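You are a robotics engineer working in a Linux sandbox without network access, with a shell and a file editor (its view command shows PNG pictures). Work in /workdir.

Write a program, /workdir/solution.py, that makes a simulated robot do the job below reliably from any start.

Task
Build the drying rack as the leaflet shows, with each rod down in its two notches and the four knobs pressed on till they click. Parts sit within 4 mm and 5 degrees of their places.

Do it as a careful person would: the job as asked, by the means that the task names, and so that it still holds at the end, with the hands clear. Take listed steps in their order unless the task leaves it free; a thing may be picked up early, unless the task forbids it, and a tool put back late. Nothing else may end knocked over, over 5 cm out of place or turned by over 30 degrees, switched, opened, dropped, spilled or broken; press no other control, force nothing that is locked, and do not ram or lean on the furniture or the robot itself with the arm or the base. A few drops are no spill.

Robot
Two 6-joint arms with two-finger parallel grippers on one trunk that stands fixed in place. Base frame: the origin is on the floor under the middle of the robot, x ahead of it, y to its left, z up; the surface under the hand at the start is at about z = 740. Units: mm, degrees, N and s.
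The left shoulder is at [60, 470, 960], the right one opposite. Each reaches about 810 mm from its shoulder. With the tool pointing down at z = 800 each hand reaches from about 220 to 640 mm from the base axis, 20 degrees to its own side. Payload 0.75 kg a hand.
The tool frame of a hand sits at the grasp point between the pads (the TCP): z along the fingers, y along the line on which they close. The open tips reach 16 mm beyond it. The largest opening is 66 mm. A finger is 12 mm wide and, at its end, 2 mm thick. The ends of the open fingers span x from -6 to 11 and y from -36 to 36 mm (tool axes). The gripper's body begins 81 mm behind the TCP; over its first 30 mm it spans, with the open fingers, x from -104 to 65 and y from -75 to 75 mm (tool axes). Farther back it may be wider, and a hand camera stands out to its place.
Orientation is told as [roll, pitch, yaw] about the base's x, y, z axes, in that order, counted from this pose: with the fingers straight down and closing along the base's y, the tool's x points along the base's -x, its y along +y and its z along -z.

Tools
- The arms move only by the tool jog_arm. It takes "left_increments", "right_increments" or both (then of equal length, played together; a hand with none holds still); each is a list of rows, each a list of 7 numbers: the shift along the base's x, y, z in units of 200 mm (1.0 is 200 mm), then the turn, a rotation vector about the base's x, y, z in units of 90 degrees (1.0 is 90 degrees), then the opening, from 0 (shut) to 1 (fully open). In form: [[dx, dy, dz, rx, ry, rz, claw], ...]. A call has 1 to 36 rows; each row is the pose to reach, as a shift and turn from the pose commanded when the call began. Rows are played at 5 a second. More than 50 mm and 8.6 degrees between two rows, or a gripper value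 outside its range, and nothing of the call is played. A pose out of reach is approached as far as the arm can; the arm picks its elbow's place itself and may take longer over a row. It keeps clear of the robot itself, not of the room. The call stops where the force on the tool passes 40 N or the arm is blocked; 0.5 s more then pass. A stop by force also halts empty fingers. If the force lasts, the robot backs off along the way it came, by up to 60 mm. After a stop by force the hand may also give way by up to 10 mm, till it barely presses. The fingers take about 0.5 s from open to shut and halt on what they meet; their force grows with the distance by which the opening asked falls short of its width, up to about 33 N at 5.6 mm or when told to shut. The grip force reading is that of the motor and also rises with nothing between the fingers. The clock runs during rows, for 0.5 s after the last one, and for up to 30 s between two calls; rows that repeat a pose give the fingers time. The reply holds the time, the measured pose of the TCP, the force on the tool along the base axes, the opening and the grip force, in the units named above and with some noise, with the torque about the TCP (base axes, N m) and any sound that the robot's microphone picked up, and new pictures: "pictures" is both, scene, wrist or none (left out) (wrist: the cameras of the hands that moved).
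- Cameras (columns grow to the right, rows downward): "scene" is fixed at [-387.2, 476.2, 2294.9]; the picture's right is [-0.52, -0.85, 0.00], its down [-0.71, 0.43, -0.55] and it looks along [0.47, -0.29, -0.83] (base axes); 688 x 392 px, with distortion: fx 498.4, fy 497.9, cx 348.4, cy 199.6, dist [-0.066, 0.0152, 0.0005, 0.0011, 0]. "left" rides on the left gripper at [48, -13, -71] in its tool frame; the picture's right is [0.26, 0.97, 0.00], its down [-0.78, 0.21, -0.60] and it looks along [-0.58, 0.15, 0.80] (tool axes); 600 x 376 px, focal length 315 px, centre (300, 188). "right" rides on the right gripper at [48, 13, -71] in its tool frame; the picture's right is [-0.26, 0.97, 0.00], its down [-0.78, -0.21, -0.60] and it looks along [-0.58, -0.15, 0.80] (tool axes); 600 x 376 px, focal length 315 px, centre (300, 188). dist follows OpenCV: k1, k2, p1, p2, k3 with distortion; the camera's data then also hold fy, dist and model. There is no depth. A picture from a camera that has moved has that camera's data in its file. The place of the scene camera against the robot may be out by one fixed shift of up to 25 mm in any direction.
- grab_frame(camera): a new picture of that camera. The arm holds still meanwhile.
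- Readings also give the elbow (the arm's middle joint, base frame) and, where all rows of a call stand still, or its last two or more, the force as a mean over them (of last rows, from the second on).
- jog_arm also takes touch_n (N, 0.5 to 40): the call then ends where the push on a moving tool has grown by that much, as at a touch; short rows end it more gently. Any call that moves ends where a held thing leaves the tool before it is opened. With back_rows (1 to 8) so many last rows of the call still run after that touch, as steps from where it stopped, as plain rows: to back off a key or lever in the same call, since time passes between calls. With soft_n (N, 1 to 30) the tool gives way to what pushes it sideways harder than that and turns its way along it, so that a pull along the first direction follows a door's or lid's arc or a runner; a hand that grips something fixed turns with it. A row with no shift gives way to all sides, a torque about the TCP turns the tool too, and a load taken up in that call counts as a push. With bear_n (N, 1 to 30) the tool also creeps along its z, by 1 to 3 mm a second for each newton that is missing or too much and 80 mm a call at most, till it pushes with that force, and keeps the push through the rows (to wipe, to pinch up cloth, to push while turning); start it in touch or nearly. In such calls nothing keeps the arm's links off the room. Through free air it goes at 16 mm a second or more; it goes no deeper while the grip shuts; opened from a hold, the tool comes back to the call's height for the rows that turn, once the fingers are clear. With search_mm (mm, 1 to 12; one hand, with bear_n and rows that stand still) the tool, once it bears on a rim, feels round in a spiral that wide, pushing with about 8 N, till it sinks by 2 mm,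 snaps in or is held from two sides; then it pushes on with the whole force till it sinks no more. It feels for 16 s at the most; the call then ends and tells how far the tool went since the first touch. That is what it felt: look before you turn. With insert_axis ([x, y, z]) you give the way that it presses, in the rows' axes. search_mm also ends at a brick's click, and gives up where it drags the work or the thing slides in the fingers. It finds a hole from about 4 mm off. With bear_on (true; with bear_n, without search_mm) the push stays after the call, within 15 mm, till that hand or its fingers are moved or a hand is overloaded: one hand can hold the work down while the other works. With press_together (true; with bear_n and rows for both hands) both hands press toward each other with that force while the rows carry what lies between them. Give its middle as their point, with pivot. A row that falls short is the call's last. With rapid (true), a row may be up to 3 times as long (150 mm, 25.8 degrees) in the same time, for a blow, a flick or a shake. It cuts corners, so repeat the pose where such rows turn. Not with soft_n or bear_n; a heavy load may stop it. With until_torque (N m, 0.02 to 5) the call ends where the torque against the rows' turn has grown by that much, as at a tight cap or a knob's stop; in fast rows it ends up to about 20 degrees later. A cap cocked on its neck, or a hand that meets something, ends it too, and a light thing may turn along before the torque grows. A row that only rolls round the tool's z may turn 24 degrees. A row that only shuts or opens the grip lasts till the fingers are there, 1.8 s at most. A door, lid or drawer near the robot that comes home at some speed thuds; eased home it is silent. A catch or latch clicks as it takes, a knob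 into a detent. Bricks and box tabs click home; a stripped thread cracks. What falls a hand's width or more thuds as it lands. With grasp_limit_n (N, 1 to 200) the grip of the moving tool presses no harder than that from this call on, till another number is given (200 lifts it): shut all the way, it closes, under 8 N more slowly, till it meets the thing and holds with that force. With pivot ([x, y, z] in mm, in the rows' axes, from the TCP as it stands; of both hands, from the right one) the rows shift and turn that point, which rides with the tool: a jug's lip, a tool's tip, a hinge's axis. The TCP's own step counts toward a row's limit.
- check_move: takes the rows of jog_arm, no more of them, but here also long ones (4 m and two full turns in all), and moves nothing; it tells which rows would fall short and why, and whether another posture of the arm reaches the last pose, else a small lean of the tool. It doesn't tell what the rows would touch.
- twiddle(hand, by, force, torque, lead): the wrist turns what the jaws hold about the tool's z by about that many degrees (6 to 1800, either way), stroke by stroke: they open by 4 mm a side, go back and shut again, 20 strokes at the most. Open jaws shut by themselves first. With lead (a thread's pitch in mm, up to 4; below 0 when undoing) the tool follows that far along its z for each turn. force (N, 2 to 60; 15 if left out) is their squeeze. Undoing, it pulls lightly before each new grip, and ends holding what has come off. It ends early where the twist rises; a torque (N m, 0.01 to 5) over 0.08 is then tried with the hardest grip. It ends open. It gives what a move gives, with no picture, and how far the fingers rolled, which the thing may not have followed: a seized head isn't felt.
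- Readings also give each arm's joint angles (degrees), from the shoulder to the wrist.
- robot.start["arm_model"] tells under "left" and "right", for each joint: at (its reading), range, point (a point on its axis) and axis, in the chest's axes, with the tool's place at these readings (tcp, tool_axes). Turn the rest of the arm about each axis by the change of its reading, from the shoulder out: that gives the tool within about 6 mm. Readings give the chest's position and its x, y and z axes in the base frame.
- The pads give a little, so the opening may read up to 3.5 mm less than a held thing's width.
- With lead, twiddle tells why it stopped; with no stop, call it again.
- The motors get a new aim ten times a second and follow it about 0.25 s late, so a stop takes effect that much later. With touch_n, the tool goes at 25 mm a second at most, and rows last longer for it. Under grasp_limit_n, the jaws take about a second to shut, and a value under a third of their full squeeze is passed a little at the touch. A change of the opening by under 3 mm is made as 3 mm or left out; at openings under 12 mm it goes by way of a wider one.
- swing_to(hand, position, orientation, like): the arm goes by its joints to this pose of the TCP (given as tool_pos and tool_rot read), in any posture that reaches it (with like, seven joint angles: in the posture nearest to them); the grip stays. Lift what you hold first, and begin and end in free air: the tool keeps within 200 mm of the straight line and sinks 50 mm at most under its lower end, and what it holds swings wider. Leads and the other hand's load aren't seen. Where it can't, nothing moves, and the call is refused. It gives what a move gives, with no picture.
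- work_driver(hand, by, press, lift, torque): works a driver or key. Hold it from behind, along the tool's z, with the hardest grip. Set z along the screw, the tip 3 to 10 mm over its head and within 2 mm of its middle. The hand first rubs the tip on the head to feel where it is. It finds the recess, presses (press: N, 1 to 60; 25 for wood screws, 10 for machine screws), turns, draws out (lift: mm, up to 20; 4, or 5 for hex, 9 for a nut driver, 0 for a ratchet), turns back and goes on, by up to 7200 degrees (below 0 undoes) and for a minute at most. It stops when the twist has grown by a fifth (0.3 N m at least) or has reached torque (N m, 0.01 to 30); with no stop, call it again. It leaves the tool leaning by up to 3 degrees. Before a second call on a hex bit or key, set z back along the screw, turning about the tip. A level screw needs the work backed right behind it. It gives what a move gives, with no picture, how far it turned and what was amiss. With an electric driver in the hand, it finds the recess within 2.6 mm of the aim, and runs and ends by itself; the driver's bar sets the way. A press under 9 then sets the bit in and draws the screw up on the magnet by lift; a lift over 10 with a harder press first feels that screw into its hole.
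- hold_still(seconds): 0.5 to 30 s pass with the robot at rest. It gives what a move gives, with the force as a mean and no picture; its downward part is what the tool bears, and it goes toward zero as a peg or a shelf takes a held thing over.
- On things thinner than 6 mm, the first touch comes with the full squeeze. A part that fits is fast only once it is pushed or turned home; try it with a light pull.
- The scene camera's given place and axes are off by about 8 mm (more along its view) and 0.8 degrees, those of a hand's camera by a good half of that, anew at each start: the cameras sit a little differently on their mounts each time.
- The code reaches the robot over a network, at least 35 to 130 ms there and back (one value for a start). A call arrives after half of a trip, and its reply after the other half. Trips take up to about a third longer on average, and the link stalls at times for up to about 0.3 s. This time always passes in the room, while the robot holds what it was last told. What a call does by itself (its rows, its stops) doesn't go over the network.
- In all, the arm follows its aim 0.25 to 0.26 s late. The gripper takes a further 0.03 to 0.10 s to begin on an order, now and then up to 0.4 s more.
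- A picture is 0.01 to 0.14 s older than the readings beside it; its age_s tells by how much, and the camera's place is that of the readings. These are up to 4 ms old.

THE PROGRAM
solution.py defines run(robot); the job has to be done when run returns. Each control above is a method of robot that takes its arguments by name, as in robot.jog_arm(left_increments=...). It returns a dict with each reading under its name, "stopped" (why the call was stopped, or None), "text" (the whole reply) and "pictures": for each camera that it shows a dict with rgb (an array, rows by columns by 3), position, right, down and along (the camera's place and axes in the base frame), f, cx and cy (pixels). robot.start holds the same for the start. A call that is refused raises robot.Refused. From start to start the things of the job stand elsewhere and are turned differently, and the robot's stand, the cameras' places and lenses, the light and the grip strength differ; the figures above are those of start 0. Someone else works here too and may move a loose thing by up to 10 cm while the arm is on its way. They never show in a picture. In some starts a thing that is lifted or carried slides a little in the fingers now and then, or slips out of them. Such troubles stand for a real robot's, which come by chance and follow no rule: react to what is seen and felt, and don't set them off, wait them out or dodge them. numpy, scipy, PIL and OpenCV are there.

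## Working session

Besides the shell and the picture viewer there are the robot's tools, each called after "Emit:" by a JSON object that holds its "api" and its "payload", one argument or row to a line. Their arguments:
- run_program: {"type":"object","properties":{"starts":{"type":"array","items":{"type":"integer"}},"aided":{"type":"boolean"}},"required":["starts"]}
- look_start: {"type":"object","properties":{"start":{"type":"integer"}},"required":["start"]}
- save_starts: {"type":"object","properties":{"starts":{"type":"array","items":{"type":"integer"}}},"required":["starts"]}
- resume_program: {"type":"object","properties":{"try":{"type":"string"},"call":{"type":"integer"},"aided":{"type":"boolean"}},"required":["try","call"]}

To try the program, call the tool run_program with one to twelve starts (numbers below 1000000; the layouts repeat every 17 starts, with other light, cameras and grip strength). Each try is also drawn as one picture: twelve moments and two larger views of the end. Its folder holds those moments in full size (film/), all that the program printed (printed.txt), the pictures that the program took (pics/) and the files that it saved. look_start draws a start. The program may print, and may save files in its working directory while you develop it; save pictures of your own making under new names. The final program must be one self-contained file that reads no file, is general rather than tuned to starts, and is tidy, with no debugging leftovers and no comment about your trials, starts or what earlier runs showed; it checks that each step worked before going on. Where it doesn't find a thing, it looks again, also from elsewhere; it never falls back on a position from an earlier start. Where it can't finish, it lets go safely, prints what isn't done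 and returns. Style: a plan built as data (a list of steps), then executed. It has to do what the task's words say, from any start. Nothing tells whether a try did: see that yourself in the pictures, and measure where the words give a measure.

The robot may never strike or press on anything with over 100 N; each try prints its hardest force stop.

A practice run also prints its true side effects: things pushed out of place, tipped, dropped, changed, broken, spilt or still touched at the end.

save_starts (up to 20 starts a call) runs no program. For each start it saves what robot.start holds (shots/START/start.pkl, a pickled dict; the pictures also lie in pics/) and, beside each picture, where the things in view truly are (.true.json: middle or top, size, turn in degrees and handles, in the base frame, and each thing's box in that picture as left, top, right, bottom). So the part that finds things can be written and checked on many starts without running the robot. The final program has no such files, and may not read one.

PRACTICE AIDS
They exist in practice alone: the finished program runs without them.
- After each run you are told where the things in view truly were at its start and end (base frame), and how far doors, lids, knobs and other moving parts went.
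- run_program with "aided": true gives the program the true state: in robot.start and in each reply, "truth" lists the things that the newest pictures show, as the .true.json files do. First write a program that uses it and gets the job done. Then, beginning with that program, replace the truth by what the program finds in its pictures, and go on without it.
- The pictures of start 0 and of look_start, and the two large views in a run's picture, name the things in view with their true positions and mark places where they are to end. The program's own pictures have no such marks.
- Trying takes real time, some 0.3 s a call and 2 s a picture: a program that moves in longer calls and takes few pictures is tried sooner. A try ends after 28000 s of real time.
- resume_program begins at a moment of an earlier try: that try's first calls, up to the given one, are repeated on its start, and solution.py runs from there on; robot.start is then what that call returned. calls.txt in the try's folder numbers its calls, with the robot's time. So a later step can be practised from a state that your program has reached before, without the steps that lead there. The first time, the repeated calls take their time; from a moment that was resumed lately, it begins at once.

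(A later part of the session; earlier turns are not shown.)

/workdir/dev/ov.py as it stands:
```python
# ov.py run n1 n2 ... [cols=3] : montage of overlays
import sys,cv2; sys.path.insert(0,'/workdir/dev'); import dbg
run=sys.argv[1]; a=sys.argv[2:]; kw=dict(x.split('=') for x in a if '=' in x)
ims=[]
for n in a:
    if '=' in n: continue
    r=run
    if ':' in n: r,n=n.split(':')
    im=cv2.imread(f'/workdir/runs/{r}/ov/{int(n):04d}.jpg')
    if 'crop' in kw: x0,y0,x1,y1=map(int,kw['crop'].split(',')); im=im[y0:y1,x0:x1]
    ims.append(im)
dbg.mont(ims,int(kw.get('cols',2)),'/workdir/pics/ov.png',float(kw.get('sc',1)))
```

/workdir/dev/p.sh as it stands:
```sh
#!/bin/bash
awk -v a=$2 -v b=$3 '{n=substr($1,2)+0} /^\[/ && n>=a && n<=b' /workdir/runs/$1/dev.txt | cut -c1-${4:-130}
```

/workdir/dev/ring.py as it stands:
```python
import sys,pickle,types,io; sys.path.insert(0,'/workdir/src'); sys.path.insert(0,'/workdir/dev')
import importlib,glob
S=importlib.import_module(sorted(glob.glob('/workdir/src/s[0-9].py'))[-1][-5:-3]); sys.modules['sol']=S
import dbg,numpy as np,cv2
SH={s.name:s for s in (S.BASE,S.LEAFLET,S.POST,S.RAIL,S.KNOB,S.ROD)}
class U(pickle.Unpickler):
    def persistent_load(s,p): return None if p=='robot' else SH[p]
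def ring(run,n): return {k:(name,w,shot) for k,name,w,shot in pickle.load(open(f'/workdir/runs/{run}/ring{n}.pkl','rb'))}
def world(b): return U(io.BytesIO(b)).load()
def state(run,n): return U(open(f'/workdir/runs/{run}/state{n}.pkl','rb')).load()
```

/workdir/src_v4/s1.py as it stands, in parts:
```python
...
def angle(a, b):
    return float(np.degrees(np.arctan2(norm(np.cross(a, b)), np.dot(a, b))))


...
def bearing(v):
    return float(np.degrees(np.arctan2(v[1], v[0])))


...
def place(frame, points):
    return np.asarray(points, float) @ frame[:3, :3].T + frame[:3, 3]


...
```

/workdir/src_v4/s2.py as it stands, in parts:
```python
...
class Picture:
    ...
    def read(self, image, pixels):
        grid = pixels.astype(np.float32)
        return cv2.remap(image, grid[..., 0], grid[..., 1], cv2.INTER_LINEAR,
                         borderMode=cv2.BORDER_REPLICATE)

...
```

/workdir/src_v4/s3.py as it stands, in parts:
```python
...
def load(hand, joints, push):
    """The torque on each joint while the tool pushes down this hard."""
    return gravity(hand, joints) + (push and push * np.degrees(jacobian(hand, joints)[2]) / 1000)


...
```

```bash
cd /workdir; cat src/s1.py
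```

```text
"""Builds the drying rack: posts, rails, knobs and rods, in the leaflet's order.

The joints' readings are some degrees off, so one filter estimates both arms' errors and
the poses of all parts from their outlines in the cameras. One hand fits a part while the
other watches it from the side. Lengths are in mm, angles in degrees, forces in N.
"""
import copy
import functools
import itertools
import re
from collections import Counter, namedtuple

import cv2
import numpy as np
from scipy.sparse.csgraph import dijkstra
from scipy.spatial.distance import cdist
from scipy.spatial.transform import Rotation

HANDS = ("left", "right")
OTHER = {"left": "right", "right": "left"}
SIDE = {"left": 1, "right": -1}
X, Y, Z = np.eye(3)
TABLE = 740.0
BOARD = 8.0
WORK_AREA = np.array([[190.0, -610.0], [850.0, 610.0]])


class Mishap(Exception):
    """Something did not go as planned; the step is looked at afresh."""


# ---------------------------------------------------------------- geometry

def unit(v):
    v = np.asarray(v, float)
    return v / (np.linalg.norm(v, axis=-1, keepdims=True) + 1e-12)


def norm(v):
    return float(np.linalg.norm(v))


def turn(vector):
    """The rotation matrix of a rotation vector."""
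    return cv2.Rodrigues(np.radians(np.asarray(vector, float)))[0]


def turns(vectors):
    return Rotation.from_rotvec(np.radians(vectors)).as_matrix()


def turn_of(rotation):
    return np.degrees(Rotation.from_matrix(rotation).as_rotvec())


def angle(a, b):
    return float(np.degrees(np.arctan2(norm(np.cross(a, b)), np.dot(a, b))))


def turn_between(a, b):
    return unit(np.cross(a, b)) * angle(a, b)


def heading(degrees):
    return np.array([np.cos(np.radians(degrees)), np.sin(np.radians(degrees)), 0.0])


def bearing(v):
    return float(np.degrees(np.arctan2(v[1], v[0])))


def pose(position=(0, 0, 0), rotation=np.eye(3)):
    """A 4 x 4 frame, or a stack of them."""
    position = np.asarray(position, float)
    out = np.zeros(np.broadcast_shapes(position.shape[:-1], rotation.shape[:-2]) + (4, 4))
    out[..., :3, :3], out[..., :3, 3], out[..., 3, 3] = rotation, position, 1
    return out


def turned(vector):
    return pose(rotation=turn(vector))


def origin(frame):
    return frame[..., :3, 3]


def along(axis, position):
    """A frame whose z is this axis and whose y is level."""
    z = unit(axis)
    y = unit(np.cross(z, Z if abs(z[2]) < 0.97 else X))
    return pose(position, np.column_stack([np.cross(y, z), y, z]))


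def inverse(frame):
    return pose(-frame[:3, :3].T @ frame[:3, 3], frame[:3, :3].T)


def place(frame, points):
    return np.asarray(points, float) @ frame[:3, :3].T + frame[:3, 3]


def nudge(frame, step):
    """The frame shifted by step[:3] and turned about its own origin by step[3:]."""
    return pose(frame[:3, 3] + step[:3], turn(step[3:6]) @ frame[:3, :3])


def shifted(frame, shift):
    return pose(origin(frame) + shift, frame[..., :3, :3])


def swung(frame, vector, centre):
    rotation = turn(vector)
    return pose(centre + rotation @ (frame[:3, 3] - centre), rotation @ frame[:3, :3])


def step_to(start, end):
    return np.r_[end[:3, 3] - start[:3, 3], turn_of(end[:3, :3] @ start[:3, :3].T)]


def lever(arm):
    """Carries a small step of a frame over to a point that lies this far from it."""
    out = np.eye(6)
    out[:3, 3:] = np.radians([[0, arm[2], -arm[1]], [-arm[2], 0, arm[0]], [arm[1], -arm[0], 0]])
    return out


def in_axes(frame):
    """Carries a small step from a frame's axes over to those of its parent."""
    out = np.zeros((6, 6))
    out[:3, :3] = out[3:, 3:] = frame[:3, :3]
    return out


def spread(shift, twist):
    """A covariance of steps from standard deviations, one or three of each kind."""
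    return np.diag(np.r_[np.broadcast_to(shift, 3), np.broadcast_to(twist, 3)] ** 2.0)


def orthonormal(rotation):
    u, _, v = np.linalg.svd(rotation)
    return u @ v


# ---------------------------------------------------------------- solids

WOOD, TEAL, WHITE, LIGHT, DARK, SHADED, GLARE = range(7)
Solids = namedtuple("Solids", "centre half round tone")


def joined(pieces):
    return type(pieces[0])(*map(np.concatenate, zip(*pieces)))


def box(low, high, tone, rounded=(0, 0, 0)):
    low, high = np.array([low], float), np.array([high], float)
    return Solids((low + high) / 2, (high - low) / 2, np.array([rounded], bool), np.array([tone]))


def cylinder(radius, z0, z1, tone, x=0.0, y=0.0):
    return box((x - radius, y - radius, z0), (x + radius, y + radius, z1), tone, (1, 1, 0))


def balls(centres, radii):
    return Solids(centres, np.outer(radii, [1, 1, 1]), np.ones((len(radii), 3), bool),
                  np.full(len(radii), DARK))


class Scene:
    """Solids in the base frame, from a list of (owner, solids, frame)."""

    def __init__(self, things):
        self.owners = [owner for owner, _, _ in things]
        counts = [len(solids.tone) for _, solids, _ in things]
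        self.owner = np.repeat(np.arange(len(things)), counts)
        self.axes = np.repeat([frame[:3, :3] for _, _, frame in things], counts, axis=0)
        self.centre, self.half, self.round, self.tone = joined(
            [solids._replace(centre=place(frame, solids.centre)) for _, solids, frame in things])
        self.radius = self.half[:, 0] * self.round[:, 0]
        self.bound = np.hypot(self.radius, np.linalg.norm(self.half * ~self.round, axis=1))

    def hit(self, eye, rays, without=None):
        """The length of each unit ray up to the first solid, and that solid's tone."""
        offset = self.centre - eye
        near = (offset ** 2).sum(1)[:, None] - (offset @ rays.T) ** 2 < self.bound[:, None] ** 2
        near &= np.array([owner is not without for owner in self.owners])[self.owner, None]
        solid, ray = np.nonzero(near)
        start = -np.einsum("mi,mij->mj", offset, self.axes)[solid]
        way = np.einsum("pi,pij->pj", rays[ray], self.axes[solid])
        way[np.abs(way) < 1e-9] = 1e-9
        a, b = (-self.half[solid] - start) / way, (self.half[solid] - start) / way
        enter, leave = np.minimum(a, b).max(1), np.maximum(a, b).min(1)
        start, way = start * self.round[solid], way * self.round[solid]
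        square = (way ** 2).sum(1) + 1e-18
        middle = -(start * way).sum(1) / square
        chord = middle ** 2 - ((start ** 2).sum(1) - self.radius[solid] ** 2) / square
        chord = np.where(self.round[solid, 0], np.sqrt(np.maximum(chord, 0)), np.inf)
        enter, leave = np.maximum(enter, middle - chord), np.minimum(leave, middle + chord)
        depth = np.full(near.shape, np.inf)
        depth[solid, ray] = np.where((enter < leave) & (leave > 0), enter, np.inf)
        length = depth.min(0)
        return length, np.where(np.isfinite(length), self.tone[depth.argmin(0)], -1)

    def distance(self, points, limit):
        """How far each point is from the nearest solid, up to its limit."""
        out = np.array(np.broadcast_to(limit, points.shape[:-1]), float).ravel()
        flat = points.reshape(-1, 3)
        for m in range(len(self.tone)):
            extent = np.abs(self.axes[m]) @ self.half[m]
            near = np.flatnonzero(np.abs(flat[:, 2] - self.centre[m, 2]) < extent[2] + out)
            for k in (1, 0):
                near = near[np.abs(flat[near, k] - self.centre[m, k]) < extent[k] + out[near]]
            if len(near):
                local = np.abs((flat[near] - self.centre[m]) @ self.axes[m])
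                off = local - self.half[m]
                if self.round[m, 0]:
                    radial = np.linalg.norm(local[:, self.round[m]], axis=1) - self.radius[m]
                    off = np.column_stack([radial, off[:, ~self.round[m]]])
                gap = np.linalg.norm(np.maximum(off, 0), axis=1) + np.minimum(off.max(1), 0)
                out[near] = np.minimum(out[near], gap)
        return out.reshape(points.shape[:-1])


# ---------------------------------------------------------------- the parts' shapes

Edges = namedtuple("Edges", "point along outward tone")


def line(a, b, outward, tone, spacing):
    a, b = np.asarray(a, float), np.asarray(b, float)
    n = max(1, int(round(norm(b - a) / spacing)))
    points = a + np.outer((np.arange(n) + 0.5) / n, b - a)
    return Edges(points, np.tile(b - a, (n, 1)), np.tile(outward, (n, 1)), np.full(n, tone))


def ring(radius, spacing):
    n = max(16, int(2 * np.pi * radius / spacing))
    at = np.arange(n) * 2 * np.pi / n
    cos, sin, zero = np.cos(at), np.sin(at), np.zeros(n)
    return np.column_stack([cos, sin, zero]), np.column_stack([-sin, cos, zero])


def hole(centre, radius, spacing):
    """The rim of a hole, which is darker than the face round it."""
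    radial, tangent = ring(radius, spacing)
    return Edges(centre + radius * radial, tangent, -radial, np.full(len(radial), LIGHT))


def lathe_outline(profile, tone, centre, eye, spacing):
    """The outline, seen from eye, of a profile of (radius, height) spun about z."""
    seen_from = eye - centre
    off_axis = max(norm(seen_from[:2]), 1e-6)
    normals = unit(np.diff(profile, axis=0)[:, ::-1] * [1, -1])
    pieces = []
    for (r0, z0), (r1, z1) in zip(profile, profile[1:]):
        if z1 - z0 > 1.5:
            cosine = (r0 + (r1 - r0) / (z1 - z0) * (seen_from[2] - z0)) / off_axis
            for side in (-1, 1) if abs(cosine) < 1 else ():
                out = heading(bearing(seen_from) + side * np.degrees(np.arccos(cosine)))
                pieces.append(line(centre + out * r0 + Z * z0, centre + out * r1 + Z * z1,
                                   out, tone, spacing if z1 - z0 > 25 else spacing / 2))
    for (r, z), below, above in zip(profile[1:], normals, normals[1:]):
        if below[0] * above[1] - below[1] * above[0] > 0:
            radial, tangent = ring(r, spacing / 2.5)
            sight = np.column_stack([radial @ seen_from - r, np.full(len(radial), seen_from[2] - z)])
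            rim = (sight @ below > 0) != (sight @ above > 0)
            mean = below + above
            pieces.append(Edges((centre + radial * r + Z * z)[rim], tangent[rim],
                                (radial * mean[0] + Z * mean[1])[rim], np.full(rim.sum(), tone)))
    return pieces


def prism_outline(profile, half_width, tone, eye, spacing):
    """The outline of an anticlockwise profile of (x, z) drawn out along y."""
    corners = np.insert(np.array(profile, float), 1, 0, axis=1)
    following = np.roll(corners, -1, axis=0)
    normals = unit(np.cross(Y, following - corners))
    facing = (normals * (eye - corners)).sum(1) > 0
    convex = np.cross(normals, np.roll(normals, 1, axis=0))[:, 1] > 0
    pieces = []
    for i, (a, b) in enumerate(zip(corners, following)):
        for side in (-1, 1):
            shift = side * half_width * Y
            if facing[i] != (side * eye[1] > half_width):
                pieces.append(line(a + shift, b + shift, normals[i] + side * Y, tone, spacing))
            elif facing[i] and normals[i, 2] > 0.99 and norm(b - a) > 10:
                pieces.append(line(a + shift, b + shift, side * Y, LIGHT, spacing))
        if convex[i] and facing[i] != facing[i - 1]:
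            pieces.append(line(a - half_width * Y, a + half_width * Y,
                               normals[i] + normals[i - 1], tone, spacing / 2))
    return pieces


class Turned:
    """A round part; its z is its axis and its origin its middle."""
    round, axis = True, Z

    def __init__(self, name, tone, profile, solids, rests, bore=None):
        self.name, self.tone, self.profile, self.bore = name, tone, profile, bore
        self.solids = joined([cylinder(*sizes, tone) for sizes in solids])
        self.radius = max(r for r, _ in profile)
        self.length = profile[-1][1] - profile[0][1]
        self.rests = [turn(Y * tilt) for tilt in rests]

    def outline(self, eye, spacing):
        pieces = lathe_outline(self.profile, self.tone, np.zeros(3), eye, spacing)
        if self.bore and -eye[2] > self.length / 2 + 0.3 * norm(eye):
            pieces.append(hole(-Z * self.length / 2, self.bore, spacing / 2))
        return joined(pieces)


class Rail:
    """Its x runs along it, its z points out of the notches, its origin is its middle."""
    name, tone, round, radius, length, axis = "rail", WOOD, False, 10.0, 208.0, X
    NOTCHES = (-64.0, -32.0, 0.0, 32.0, 64.0)
    HOLES = (-90.0, 90.0)
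    NOTCH = ((6.4, 10), (4.4, 8), (4.4, 4), (2.2, 1.1), (-2.2, 1.1), (-4.4, 4), (-4.4, 8), (-6.4, 10))

    def __init__(self):
        notches = [(at + x, z) for at in self.NOTCHES[::-1] for x, z in self.NOTCH]
        self.profile = [(-104, -10), (104, -10), (104, 10)] + notches + [(-104, 10)]
        walls = [-104] + [at + x for at in self.NOTCHES for x in (-4.8, 4.8)] + [104]
        lands = [box((a, -10, 1), (b, 10, 10), WOOD) for a, b in zip(walls[::2], walls[1::2])]
        self.solids = joined([box((-104, -10, -10), (104, 10, 1), WOOD)] + lands)
        self.rests = [turn(X * roll) for roll in (0, 90, 180, 270)]

    def outline(self, eye, spacing):
        pieces = prism_outline(self.profile, 10.0, WOOD, eye, spacing)
        if abs(eye[2]) > 10 + 0.25 * norm(eye):
            pieces += [hole(X * at + Z * 10 * np.sign(eye[2]), 4.9, spacing / 2) for at in self.HOLES]
        return joined(pieces)


class Base:
    """Its origin lies on the table under its middle, its y runs along its long side."""
    name, tone, round, radius, length, axis = "base", WOOD, False, 108.0, 300.0, None
    TOP, RIM, TRAY = 18.1, 40.0, (85.3, 105.3)
    SOCKETS = {(x, y): np.array([90.0 * x, 130.0 * y, 0.0]) for x in (-1, 1) for y in (-1, 1)}
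    SOCKET = [(0, 17.5), (13, 17.5), (13, 39), (12, 40), (0, 40)]

    def __init__(self):
        self.solids = joined([box((-107.5, -149.5, 0), (107.5, 149.5, 17), WOOD),
                              box((-85, -105, 16), (85, 105, 17.8), WHITE)]
                             + [cylinder(13, 18, 39.5, TEAL, *at[:2]) for at in self.SOCKETS.values()])

    def outline(self, eye, spacing):
        pieces = []
        for a, b, tray, board in ((X, Y, self.TRAY, (108, 150)), (Y, X, self.TRAY[::-1], (150, 108))):
            for side in (-1, 1):
                middle = side * a * tray[0] + Z * self.TOP
                pieces.append(line(middle - b * tray[1], middle + b * tray[1], side * a, WHITE, 2 * spacing))
                if side * eye @ a < board[0]:
                    middle = side * a * (board[0] - 0.3) + Z * (self.TOP - 1.4)
                    half = b * (board[1] - 5)
                    pieces.append(line(middle - half, middle + half, side * a + Z, WOOD, 3 * spacing))
        for at in self.SOCKETS.values():
            pieces += lathe_outline(self.SOCKET, TEAL, at, eye, spacing)
        return joined(pieces)


class Leaflet:
    """Its origin is the middle of its lower edge, its z runs up it, its x out of its back."""
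    name, tone, round, radius, length, axis = "leaflet", LIGHT, False, 150.0, 420.0, None
    HALF, HEIGHT, LEAN = 210.0, 297.0, 30.0
    solids = box((0.5, -HALF, 0), (6, HALF, HEIGHT), LIGHT)

    def outline(self, eye, spacing):
        corners = [Y * y * self.HALF + Z * z * self.HEIGHT for y, z in ((-1, 0), (1, 0), (1, 1), (-1, 1))]
        return joined([line(corners[i - 1], corners[i], out, LIGHT, 3 * spacing)
                       for i, out in enumerate((-Y, -Z, Y, Z))])


class Fingers:
    """The two fingers at some opening, in the tool's frame."""
    name, tone, round, radius, length, axis = "fingers", DARK, False, 10.0, 60.0, None
    solids = box((0, 0, -200), (1, 1, -199), DARK)
    # Corners as (x, y beyond the pad, z).
    FRONT, OUTER, BACK = (8.4, 0, 15.8), (8.4, 2, 15.8), (-1.45, 0, 15.8)
    ROOT_BACK, ROOT_OUTER = (-17.75, 4.5, -30), (16.7, 19.8, -25)
    HULLS = ([FRONT, OUTER, BACK, (20, 26, -39), (20, 5, -39), (-28, 7, -56), (-28, 34, -56)],
             [(20, 26, -39), (20, 5, -39), (25, 5, -44), (25, 28, -44), (22, 7, -58),
              (22, 36, -58), (-28, 7, -56), (-28, 34, -56)])

    def __init__(self, gap):
        self.gap = gap

    def at(self, corners, side):
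        return (np.array(corners, float) + Y * self.gap / 2) * [1, side, 1]

    def hulls(self):
        return [self.at(hull, side) for hull in self.HULLS for side in (-1, 1)]

    def outline(self, eye, spacing):
        pieces = []
        for side in (-1, 1):
            front, outer, back, root, root_outer = self.at(
                [self.FRONT, self.OUTER, self.BACK, self.ROOT_BACK, self.ROOT_OUTER], side)
            pieces.append(line(outer, root_outer, np.array([0.3, side, 0.6]), DARK, spacing))
            if side * eye[1] < self.gap / 2 - 6:
                pieces.append(line(back, root, -side * Y, DARK, spacing))
                pieces.append(line(front - X, back + X, -side * Y, DARK, spacing / 2))
        return joined(pieces)


BASE, RAIL, LEAFLET = Base(), Rail(), Leaflet()
POST = Turned("post", WOOD,
              [(0, -95), (7, -95), (8, -94), (8, 65), (4.45, 65), (4.45, 92), (2.5, 95), (0, 95)],
              [(8, -95, 65), (4.4, 65, 93.5)], rests=(90,))
ROD = Turned("rod", LIGHT,
             [(0, -142), (3.2, -142), (4, -141.2), (4, -119), (5, -119), (6, -118), (6, 118),
              (5, 119), (4, 119), (4, 141.2), (3.2, 142), (0, 142)],
             [(6, -118.5, 118.5), (4, -141.5, 141.5)], rests=(90,))
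KNOB = Turned("knob", TEAL, [(0, -10.4), (10.9, -10.4), (10.9, 6.5), (8.5, 10.4), (0, 10.4)],
              [(10.9, -10.4, 6.5), (8.5, 6.5, 10.4)], rests=(0, 90, 135, 180), bore=4.5)
PLATFORM = box((-260, -620, 780), (175, 620, 835), DARK)
```

```bash
cd /workdir; for r in 104 111 116 101 106 108 114; do echo == $r; grep -n "MISHAP\|FORCED\|STUDIED rod\|SETDOWN" runs/018_start$r/dev.txt | cut -d: -f2- | cut -c1-110; done
```

```text
== 104
[106 317s] MISHAP the right arm was stopped: stopped in row 11 (right hand): the held thing left the tool; the
[211 536s] MISHAP the left arm was stopped: stopped in row 17 (left hand): the held thing left the tool; the c
[360 856s] FORCED DROP right rail
[362 860s] MISHAP the right arm was stopped: forced drop
[573 1347s] FORCED DROP left knob
[575 1354s] MISHAP the left arm was stopped: forced drop
[884 2108s] MISHAP the rod lies where no hand can get hold of it
[937 2201s] STUDIED rod [ 425.6 -324.5  754.6] [10.  0.  0.]
[990 2306s] MISHAP the rod at 32.0 is out of its place
[1004 2339s] STUDIED rod [490.6 -32.1 933.2] [-0.8 10.   0. ]
== 111
[580 1439s] FORCED DROP right rod
[582 1441s] MISHAP the left arm was stopped: forced drop
[596 1468s] MISHAP the rod does not sit right
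[754 1799s] MISHAP the rod lies where no hand can get hold of it
[809 1925s] STUDIED rod [ 367.9 -373.8  752.8] [10.  -0.2 -0. ]
== 116
[240 586s] FORCED DROP left post
[242 592s] MISHAP the left arm was stopped: forced drop
[654 1562s] FORCED DROP right rod
[656 1569s] MISHAP the right arm was stopped: forced drop
[703 1676s] STUDIED rod [ 379.2 -461.8  753.8] [10.   0.1  0. ]
[750 1775s] MISHAP the right arm was stopped: stopped in row 13 (right hand): the held thing left the tool; th
[778 1854s] STUDIED rod [405.  -80.  763.8] [-0.1 10.  -0. ]
[781 1867s] MISHAP the right arm has no free way
[792 1897s] MISHAP the right arm has no free way
[833 1999s] MISHAP the rod is not where it was
[847 2028s] STUDIED rod [849.3 -62.2 755.6] [-4.1  8.8  2.2]
[848 2029s] MISHAP the rod lies where no hand can get hold of it
[872 2078s] STUDIED rod [ 450.2 -245.2  746.3] [-10.    0.7  -0. ]
[939 2235s] MISHAP the post at (1, -1) is out of its place
[954 2265s] MISHAP the post at (1, -1) is out of its place
[969 2297s] MISHAP the post at (1, -1) is out of its place
[984 2328s] MISHAP the post at (1, -1) is out of its place
[999 2359s] MISHAP the post at (1, -1) is out of its place
[1014 2388s] MISHAP the post at (1, -1) is out of its place
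[1029 2419s] MISHAP the post at (1, -1) is out of its place
[1044 2449s] MISHAP the post at (1, -1) is out of its place
== 101
[224 530s] FORCED DROP left post
[226 535s] MISHAP the left arm was stopped: forced drop
[289 659s] FORCED DROP left rail
[291 664s] MISHAP the left arm was stopped: forced drop
[597 1415s] FORCED DROP right rod
[599 1419s] MISHAP the left arm was stopped: forced drop
[613 1447s] MISHAP the rod does not sit right
== 106
[143 378s] FORCED DROP left post
[145 387s] MISHAP the left arm was stopped: forced drop
[837 1954s] MISHAP the post at (1, -1) is out of its place
[854 1992s] MISHAP the post at (1, -1) is out of its place
[871 2032s] MISHAP the post at (1, -1) is out of its place
[887 2068s] MISHAP the post at (1, -1) is out of its place
[903 2104s] MISHAP the post at (1, -1) is out of its place
[919 2138s] MISHAP the post at (1, -1) is out of its place
[935 2169s] MISHAP the post at (1, -1) is out of its place
[951 2201s] MISHAP the post at (1, -1) is out of its place
== 108
[233 592s] FORCED DROP left post
[235 597s] MISHAP the right arm was stopped: forced drop
[240 616s] MISHAP the base is not where it was
[418 996s] MISHAP the left arm was stopped: stopped in row 7 (left hand): the held thing left the tool; the co
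[689 1640s] FORCED DROP right rod
[691 1643s] MISHAP the left arm was stopped: forced drop
[879 2053s] MISHAP the rod at 64.0 is out of its place
[892 2084s] STUDIED rod [427.7 -33.7 933. ] [1.7 9.9 0. ]
== 114
[428 1014s] FORCED DROP left knob
[430 1020s] MISHAP the left arm was stopped: forced drop
[730 1722s] FORCED DROP right rod
[732 1725s] MISHAP the left arm was stopped: forced drop
[754 1762s] MISHAP the rod at -64.0 is out of its place
[767 1792s] STUDIED rod [331.9   9.9 936.4] [ 0.3 10.   0.3]
```

```bash
cd /workdir; grep "found" runs/018_start104/dev.txt | head -3 | cut -c1-700; dev/p.sh 018_start104 880 886; echo; grep "found" runs/018_start111/dev.txt | head -3 | cut -c1-700; dev/p.sh 018_start111 752 756; echo;  grep "found" runs/018_start116/dev.txt | head -2 | cut -c1-700; grep -i "rod" runs/018_start104/printed.txt | head; ls runs/018_start104 | head -80 | tr '\n' ' '
```

```text
[59 194s]  found 86.3s | post [354.1 349.7 759.6] [10.  0. -0.] | post [354.3 299.9 758.5] [10.   0.  -0.2] | rail [531.4 276.8 760.3] [-0. 10.  0.] | post [354.2 249.9 758.1] [10. -0. -0.] | post [354.7 199.9 756.5] [10.  0. -0.] | rail [483.9 276.7 759.5] [-0.1 10.   0.1] | knob [574.2 387.7 760.7] [-1.   0.2  9.9] | knob [620.3 257.4 754.2] [ 6.  -8.  -0.2] | knob [635.3 331.6 767.8] [-0.8 -0.1 10. ] | knob [641.4 267.6 752.2] [0.8 0.7 9.9] | rod [839.5  84.7 753.1] [-9.2  3.9  0.2]
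[78 250s]  found 6.5s | rod [ 424.9 -235.9  754.7] [10.  0. -0.] | rod [ 424.6 -411.7  755.7] [10.  0. -0.] | rod [ 425.  -367.9  755. ] [10.  0. -0.] | rod [ 425.3 -279.8  754.5] [10.  0. -0.] | rod [ 425.2 -323.8  754.7] [10.  0. -0.]
[119 345s]  found 3.7s | post [ 610.8 -184.2  748.8] [ 2.4  9.7 -0.1]
[880 2099s]   look left pos1:0.85 pos3:0.80 rai4:0.83 rai5:0.72 kno7:0.98 kno9:0.98 rod11:0.89 rod12:0.76 rod13:0.97 rod14:0.87
[881 2100s]   look right bas-2:1.00 rai5:1.00 rod11:0.84 rod13:1.00 rod14:0.98
[881 2100s] MISFIT rod 0.5
[882 2105s]   jog l 33r [ 332.1  469.4 1095.1] F [ 1.8 -0.4  1.5] gap 65.9 
[882 2105s]  travel left True [  0. -28. 112.   0.  78.   0.] err [-0.2 -0.  -0.1  0.1  0.  -0.2] 5.0s
[883 2107s]   jog r 16r [ 332.1 -470.8 1093.8] F [ 2.3 -1.   1.8] gap 25.5 
[883 2107s]  travel right True [  0. -28. 112.   0.  78.   0.] err [-0.2  0.1 -0.   0.   0.  -0.1] 2.4s
[883 2107s]    fitted rod -32.0 [-32.1   0.2 192.8] [ 0.  57.3  0.1]
[883 2107s] STEP 16 fit the rod at -64.0 base [459.5 -35.3 740.1] sim 1682 robot 1928s
[884 2108s]   look scene bas-2:0.90 lea-1:1.00
[884 2108s]  FORGET rod 10
[884 2108s] MISHAP the rod lies where no hand can get hold of it
[884 2108s] STEP 16 fit the rod at -64.0 base [459.4 -35.4 740.1] sim 1682 robot 1929s
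[885 2109s]   look scene bas-2:0.90 lea-1:1.00
[886 2113s]   jog l 29r [727.5 237.6 906.4] F [-4.   0.3  1. ] gap 65.9 
[886 2113s]  travel left True [-11.7  49.7  64.   97.2 -27.3  65.8] err [-0.1  0.1 -0.3  0.2  0.2  0.2] 4.0s

[61 213s]  found 89.4s | rail [441.3 316.5 758.5] [ 0.2 10.  -0.1] | rail [489.7 315.7 759.1] [ 0.2 10.  -0. ] | post [310.  243.  757.2] [10.  -0.2  0.1] | post [313.1 393.1 758.8] [10.  -0.2  0. ] | post [312.  343.  756.7] [10.  -0.2  0. ] | post [310.9 293.  757.1] [10.  -0.2  0.1] | knob [629.6 327.1 751.7] [ 0.   0.1 10. ] | knob [577.1 328.7 751.3] [-0.  0. 10.] | knob [597.7 272.5 751.4] [-0.1 -0.2 10. ] | knob [715.  363.4 752.3] [-0.2  0.4 10. ] | rod [645.2  73.6 748.2] [-1.2  9.9 -0.1]
[80 261s]  found 7.6s | rod [ 370.7 -238.4  753.2] [10.  -0.2 -0.1] | rod [ 369.1 -326.7  753.8] [10.  -0.2 -0. ] | rod [ 371.3 -194.4  753.2] [10.  -0.2 -0. ] | rod [ 370.  -282.6  753.6] [10.  -0.2 -0. ] | rod [ 367.  -370.4  752.3] [10.  -0.2 -0. ]
[764 1830s]  found 3.6s
[752 1795s]   jog l 34r [ 331.4  470.  1093.1] F [2.7 0.  1.1] gap 65.7 
[752 1795s]  travel left True [  0. -28. 112.   0.  78.   0.] err [ 0.2 -0.1  0.3 -0.3 -0.1 -0. ] 6.0s
[753 1798s]   jog r 17r [ 331.8 -469.6 1094. ] F [2.3 0.1 1.6] gap 25.5 
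[753 1798s]  travel right True [  0. -28. 112.   0.  78.   0.] err [ 0.2  0.2 -0.1 -0.1  0.2  0.2] 3.2s
[753 1798s]    fitted rod -32.0 [-31.8  -0.3 192.9] [-0.1 57.3  0.1]
[753 1798s] STEP 16 fit the rod at -64.0 base [399.5   9.4 740. ] sim 1404 robot 1639s
[754 1799s]   look scene bas-2:0.93 lea-1:1.00
[754 1799s]  FORGET rod 10
[754 1799s] MISHAP the rod lies where no hand can get hold of it
[754 1799s] STEP 16 fit the rod at -64.0 base [399.4   9.3 740. ] sim 1404 robot 1640s
[755 1800s]   look scene bas-2:0.94 lea-1:1.00
[756 1804s]   jog l 17r [577.1 207.4 869.5] F [-3.8  0.5  1. ] gap 65.7 
[756 1804s]  travel left True [-10.   43.1  87.5 -88.1  57.5 -11.8] err [-0.1 -0.  -0.  -0.2 -0.3 -0.2] 3.3s

[65 211s]  found 94.3s | post [304.3 249.  751. ] [10.   0.1  0.1] | post [304.  198.4 750.7] [10.   0.1  0. ] | post [303.9 299.5 751.7] [10.   0.1  0. ] | rail [435. 226. 757.] [-0.1 10.  -0. ] | knob [586.6 325.4 747.3] [ 0.  -0.3 10. ] | rail [481.9 227.5 760.5] [-0.  10.  -0.1] | knob [648.  312.6 745.3] [-0.1 -0.  10. ] | post [305.2 148.1 752. ] [10.   0.1  0.2] | knob [523.9 153.  768. ] [-7.1  2.1  6.7] | knob [564.9 214.7 751.8] [ 0.2 -0.4 10. ] | rod [828.4 150.6 759.2] [ 9.8 -1.9  1.1]
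[85 266s]  found 6.9s | rod [ 377.9 -373.7  755.9] [10.   0.1 -0.1] | rod [ 377.4 -330.2  756. ] [10.  0. -0.] | rod [ 378.1 -286.6  755.1] [10.   0.  -0.1] | rod [ 378.7 -417.7  757.4] [10.   0.1  0.1] | rod [ 379.1 -461.3  756.7] [10.   0.  -0.2] | rod [619.2 -88.  751.4] [ 2.8  9.6 -0.2]
884 Trying again to fit the rod at -64.0: the rod lies where no hand can get hold of it
990 Trying again to inspect the rack: the rod at 32.0 is out of its place
calls.txt dev.txt film film.png find1000.pkl find119.pkl find225.pkl find375.pkl find588.pkl find894.pkl find913.pkl find933.pkl joints.pkl ov pics printed.txt ring106.pkl ring211.pkl ring362.pkl ring575.pkl ring884.pkl ring990.pkl solution.py state0.pkl state1042.pkl state106.pkl state200.pkl state211.pkl state262.pkl state299.pkl state334.pkl state362.pkl state41.pkl state417.pkl state451.pkl state505.pkl state558.pkl state575.pkl state659.pkl state699.pkl state736.pkl state782.pkl state79.pkl state820.pkl state883.pkl state884.pkl state975.pkl state990.pkl watchdog.txt 
```

```bash
cd /workdir; dev/p.sh 018_start116 826 848 200 | grep -v travel | cut -c1-220; python3 dev/ov.py 018_start116 845 847 833 cols=2 sc=1.0
```

```text
[826 1990s]   jog l 6r [707.  171.  776.2] F [-6.7  3.5  5.8] gap 25.9 
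[827 1992s]   jog l 3r [707.3 171.8 775.3] F [-5.2  2.8  4.9] gap 25.9 
[828 1993s]   jog l 3r [707.1 171.8 774.8] F [-5.8  3.2  5.8] gap 25.9 
[829 1994s]   jog l 3r [707.3 171.9 774.8] F [-4.   1.5  5.5] gap 25.9 
[830 1996s]   jog l 3r [707.3 171.9 774.7] F [-4.9  1.3  6.2] gap 25.9 
[831 1997s]   jog l 3r [707.4 172.  774.6] F [-2.1  0.4  4. ] gap 25.9 
[832 1998s]   jog l 3r [707.  173.4 772.8] F [-3.5  1.7  5.5] gap 25.9 
[832 1998s]  settle left miss [-1.   1.  -4.5] [-0.4  0.4 -0.5]
[833 1999s]   look left rod10:0.38
[833 1999s]  FORGET rod 10
[833 1999s] MISHAP the rod is not where it was
[833 1999s] STEP 16 fit the rod at -64.0 base [405.5 -79.2 739.9] sim 1590 robot 1783s
[834 2001s]   jog l 11r [672.9 180.3 800.4] F [ 3.1 -2.6 -2.8] gap 25.9 
[835 2005s]   jog l 21r [ 331.   469.3 1094.8] F [1. 0. 0.] gap 25.9 
[836 2006s]   look scene bas-2:0.94 lea-1:0.69
[837 2007s]   jog l 3r [ 330.5  468.9 1094.5] F [0.7 0.7 0.5] gap 65.8 
[838 2010s]   jog l 18r [722.5 250.9 862.8] F [-4.8  0.4  1.6] gap 65.8 
[839 2010s]   look left 
[840 2012s]   jog l 11r [692.1 165.6 873.6] F [ 5.9 -2.7 -0.8] gap 65.8 
[841 2013s]   look left 
[842 2016s]   jog l 17r [721.8 321.2 906.8] F [-0.4  1.7  1. ] gap 65.8 
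[843 2016s]   look left lea-1:0.20
[844 2019s]   jog l 16r [643.4  99.2 920.1] F [ 1.9 -1.8 -1.8] gap 65.8 
[845 2019s]   look left lea-1:0.13
[845 2022s]  found 2.5s | rod [849.3 -62.2 755.6] [-4.1  8.8  2.2] | rod [662.9  29.8 759.7] [ 3.7  8.9 -2.5]
[845 2022s]    TRUTH | 845: [448.0, -246.0, 746.0] y-94.0 t90 | 809: [373.0, -82.0, 946.0] y0.0 t90 | 843: [375.0, -375.0, 746.0] y-90.0 t0
[846 2027s]   jog l 18r [ 332.2  470.5 1094.7] F [ 1.9 -0.2  1.7] gap 65.8 
[847 2028s]   jog r 3r [ 332.1 -471.2 1098.2] F [ 0.4 -0.3  0.3] gap 65.7 
[847 2028s] STUDIED rod [849.3 -62.2 755.6] [-4.1  8.8  2.2]
[848 2029s]   look scene bas-2:0.92 lea-1:0.69
[848 2029s]  FORGET rod 10
[848 2029s] MISHAP the rod lies where no hand can get hold of it
[848 2029s] STEP 16 fit the rod at -64.0 base [405.5 -79.2 739.9] sim 1622 robot 1810s[ WARN:0@0.013] global loadsave.cpp:275 findDecoder imread_('/workdir/runs/018_start116/ov/0847.jpg'): can't open/read file: check file path/integrity
Traceback (most recent call last):
  File "/workdir/dev/ov.py", line 12, in <module>
    dbg.mont(ims,int(kw.get('cols',2)),'/workdir/pics/ov.png',float(kw.get('sc',1)))
    ~~~~~~~~^^^^^^^^^^^^^^^^^^^^^^^^^^^^^^^^^^^^^^^^^^^^^^^^^^^^^^^^^^^^^^^^^^^^^^^^
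  File "/workdir/dev/dbg.py", line 13, in mont
    h=max(i.shape[0] for i in ims); w=max(i.shape[1] for i in ims)
  File "/workdir/dev/dbg.py", line 13, in <genexpr>
    h=max(i.shape[0] for i in ims); w=max(i.shape[1] for i in ims)
          ^^^^^^^
AttributeError: 'NoneType' object has no attribute 'shape'
```

View /workdir/pics/ov.png

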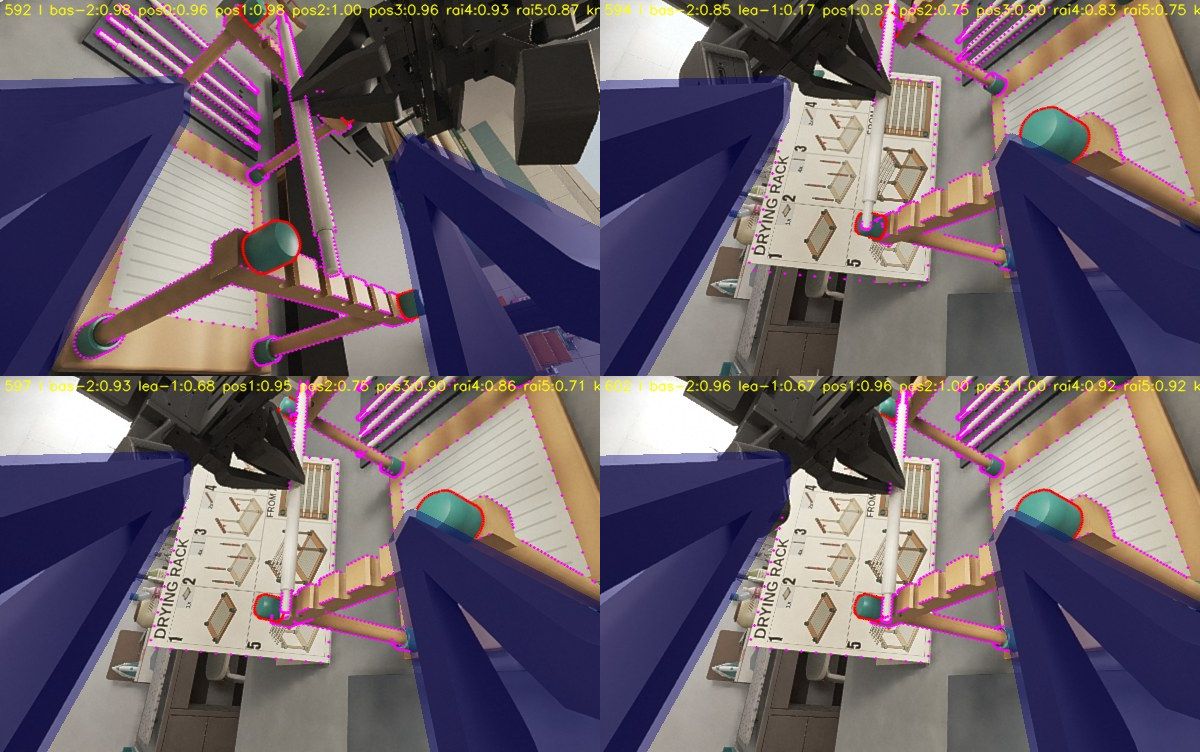

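```bash
cd /workdir; dev/p.sh 018_start116 821 826 160 | cut -c1-160; python3 dev/ov.py 018_start116 845 843 833 825 cols=2 sc=1.0
```

```text
[821 1982s]   jog r 19r [ 332.4 -469.7 1094.3] F [-0.1 -0.1 -1. ] gap 25.7 
[821 1982s]  travel right True [  0. -28. 112.   0.  78.   0.] err [ 0.1  0.1 -0.1 -0.1  0.   0.1] 2.9s
[821 1982s]    fitted rod -32.0 [-31.3  -2.2 192.9] [ 0.2 57.3 -0.1]
[821 1982s] STEP 16 fit the rod at -64.0 base [405.5 -79.2 739.9] sim 1574 robot 1767s
[822 1983s]   look scene bas-2:0.90 lea-1:0.11
[822 1983s]  meeting 0.3s 10.0 [-64.4  19.1  71.7  -6.   87.8 -29.1] [ 62.8  16.3 126.9  -5.6 -37.3 -37.6] [283.8  -8.7 935.7]
[822 1983s] TAKE left rod10 cost 21.8 q [-28.   68.2  47.7  44.   19.1 -53.1] part [828.4 150.6 759.2] [ 9.8 -1.9  1.1]
[823 1984s]   jog l 3r [ 331.3  470.7 1093.4] F [ 1.4 -0.7  0.3] gap 25.9 
[824 1988s]   jog l 20r [681.8 177.2 787.7] F [-1.5  0.4  1.8] gap 25.9 
[824 1988s]  travel left True [-29.1  56.9  65.6  62.   15.8 -72.5] err [-0.1  0.1 -0.3 -1.4  0.   1.4] 3.4s
[825 1989s]   look left rod10:0.47
[826 1990s]   jog l 6r [707.  171.  776.2] F [-6.7  3.5  5.8] gap 25.9 
```

View /workdir/pics/ov.png

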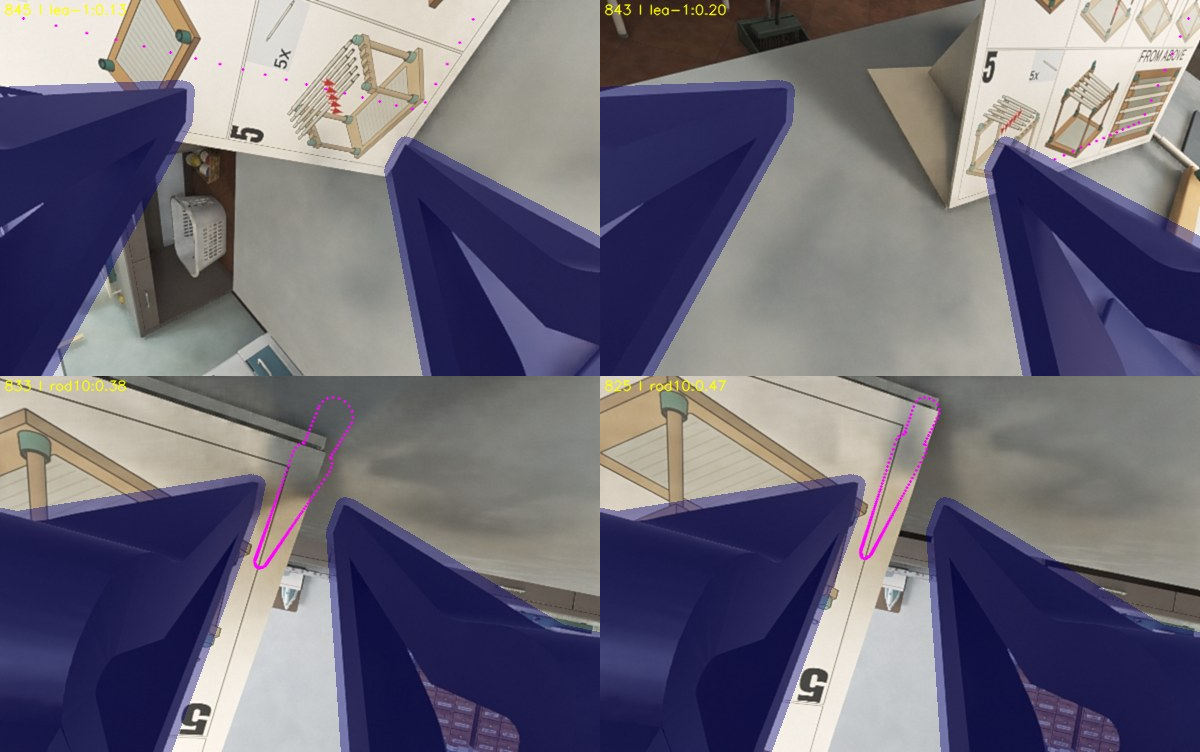

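```bash
cd /workdir; cat > dev/leaf.py <<'E'
import sys,glob,re; sys.path.insert(0,'/workdir/dev')
from ring import *
for run in sys.argv[1:]:
    ns=sorted(int(re.findall(r'state(\d+)',f)[0]) for f in glob.glob(f'/workdir/runs/{run}/state*.pkl')); out=[]
    for n in ns[1:3]+ns[5:6]+ns[-1:]:
        w=state(run,n).world; f=w.leaflet.frame
        if f is None: out.append('None'); continue
        out.append(f"{n}: {np.round(S.place(f,(0,0,148.5)))} y{S.bearing(f[:3,1])-90:.0f} l{S.angle(f[:3,2],S.Z):.0f}")
    sup=[float(x) for x in re.findall(r'look scene.*lea-1:([\d.]+)',open(f'/workdir/runs/{run}/dev.txt').read())]
    print(run,*out,'scene sup',sup[:3],np.median(sup))
E
python3 dev/leaf.py $(ls runs | grep 018_); python3 - <<'E'
import json,glob
for d in sorted(glob.glob('/workdir/shots/*'),key=lambda s:int(s.split('/')[-1]))[:20]:
    f=glob.glob(d+'/pics/*scene*.true.json')[0]; D=json.load(open(f)); T=D['things'] if isinstance(D,dict) else D
    print(d.split('/')[-1],int(d.split('/')[-1])%17,[(t['name'],t['centre'],t['size'],t['yaw'],t['tilt']) for t in T if not any(k in t['name'] for k in('rail','base','rod','post','knob'))][:3])
E
```

```text
018_start100 46: [751. -98. 869.] y16 l30 84: [752. -97. 869.] y16 l30 210: [750. -99. 870.] y16 l30 908: [ 750. -100.  871.] y16 l30 scene sup [1.0, 1.0, 1.0] 1.0
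018_start101 41: [717. -40. 869.] y8 l30 80: [717. -40. 869.] y8 l30 214: [717. -40. 869.] y8 l30 783: [706. -11. 873.] y8 l29 scene sup [1.0, 1.0, 1.0] 1.0
018_start104 41: [740. -88. 869.] y-13 l31 79: [736. -83. 872.] y-13 l30 211: [736. -81. 874.] y-14 l30 1042: [736. -80. 875.] y-13 l30 scene sup [1.0, 1.0, 1.0] 1.0
018_start106 41: [ 663. -120.  872.] y-0 l30 79: [ 663. -122.  873.] y0 l30 199: [ 663. -122.  874.] y0 l30 935: [ 663. -122.  875.] y-0 l29 scene sup [1.0, 1.0, 1.0] 1.0
018_start108 42: [716. -27. 871.] y-12 l30 80: [712. -21. 872.] y-12 l30 219: [711. -21. 873.] y-12 l30 946: [710. -20. 874.] y-12 l30 scene sup [1.0, 0.62, 0.62] 0.62
018_start109 47: [709. -26. 871.] y-15 l29 85: [709. -26. 871.] y-15 l29 224: [708. -26. 871.] y-15 l30 794: [708. -25. 872.] y-15 l30 scene sup [1.0, 1.0, 1.0] 1.0
018_start111 43: [735.  18. 869.] y9 l30 81: [735.  18. 869.] y9 l30 220: [721.  14. 873.] y7 l29 849: [720.  15. 875.] y7 l29 scene sup [1.0, 1.0, 1.0] 1.0
018_start112 46: [733. -19. 874.] y-8 l30 84: [732. -18. 874.] y-8 l30 205: [732. -18. 874.] y-8 l30 811: [732. -19. 874.] y-8 l30 scene sup [1.0, 1.0, 1.0] 1.0
018_start114 42: [687.  46. 871.] y9 l29 80: [688.  46. 871.] y9 l29 230: [687.  46. 872.] y9 l29 803: [688.  47. 872.] y9 l29 scene sup [1.0, 1.0, 1.0] 1.0
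018_start116 47: [ 726. -110.  867.] y-13 l30 86: [ 726. -109.  867.] y-13 l30 228: [ 726. -109.  866.] y-13 l30 1029: [ 723. -109.  865.] y-14 l30 scene sup [0.81, 0.35, 0.21] 0.22
0 0 []
1 1 []
2 2 []
3 3 []
4 4 []
5 5 []
6 6 []
7 7 []
8 8 []
9 9 []
10 10 []
11 11 []
12 12 []
13 13 []
14 14 []
15 15 []
16 16 []
```

```bash
cd /workdir; grep -h "look scene" runs/018_start116/dev.txt | head -4; grep -h "look scene" runs/018_start108/dev.txt | head -3;  grep -h "look scene" runs/018_start101/dev.txt | tail -1; grep -h "look scene" runs/018_start111/dev.txt | tail -1; python3 dev/ov.py 018_start116 5 6 018_start108:6 018_start101:$(grep -h "look scene" runs/018_start101/dev.txt | tail -1 | sed 's/\[\([0-9]*\).*/\1/') cols=2 sc=1.0
```

```text
[5 7s]   look scene 
[10 15s]   look scene lea-1:0.81
[11 17s]   look scene bas-2:0.99 lea-1:0.35
[47 95s]   look scene bas-2:1.00 lea-1:0.21
[5 6s]   look scene 
[6 7s]   look scene bas-2:0.97
[42 100s]   look scene bas-2:0.96 lea-1:1.00
[759 1748s]   look scene bas-2:0.90 lea-1:1.00
[821 1942s]   look scene bas-2:0.94 lea-1:1.00[ WARN:0@0.009] global loadsave.cpp:275 findDecoder imread_('/workdir/runs/018_start116/ov/0006.jpg'): can't open/read file: check file path/integrity
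Traceback (most recent call last):
  File "/workdir/dev/ov.py", line 12, in <module>
    dbg.mont(ims,int(kw.get('cols',2)),'/workdir/pics/ov.png',float(kw.get('sc',1)))
    ~~~~~~~~^^^^^^^^^^^^^^^^^^^^^^^^^^^^^^^^^^^^^^^^^^^^^^^^^^^^^^^^^^^^^^^^^^^^^^^^
  File "/workdir/dev/dbg.py", line 13, in mont
    h=max(i.shape[0] for i in ims); w=max(i.shape[1] for i in ims)
  File "/workdir/dev/dbg.py", line 13, in <genexpr>
    h=max(i.shape[0] for i in ims); w=max(i.shape[1] for i in ims)
          ^^^^^^^
AttributeError: 'NoneType' object has no attribute 'shape'
```

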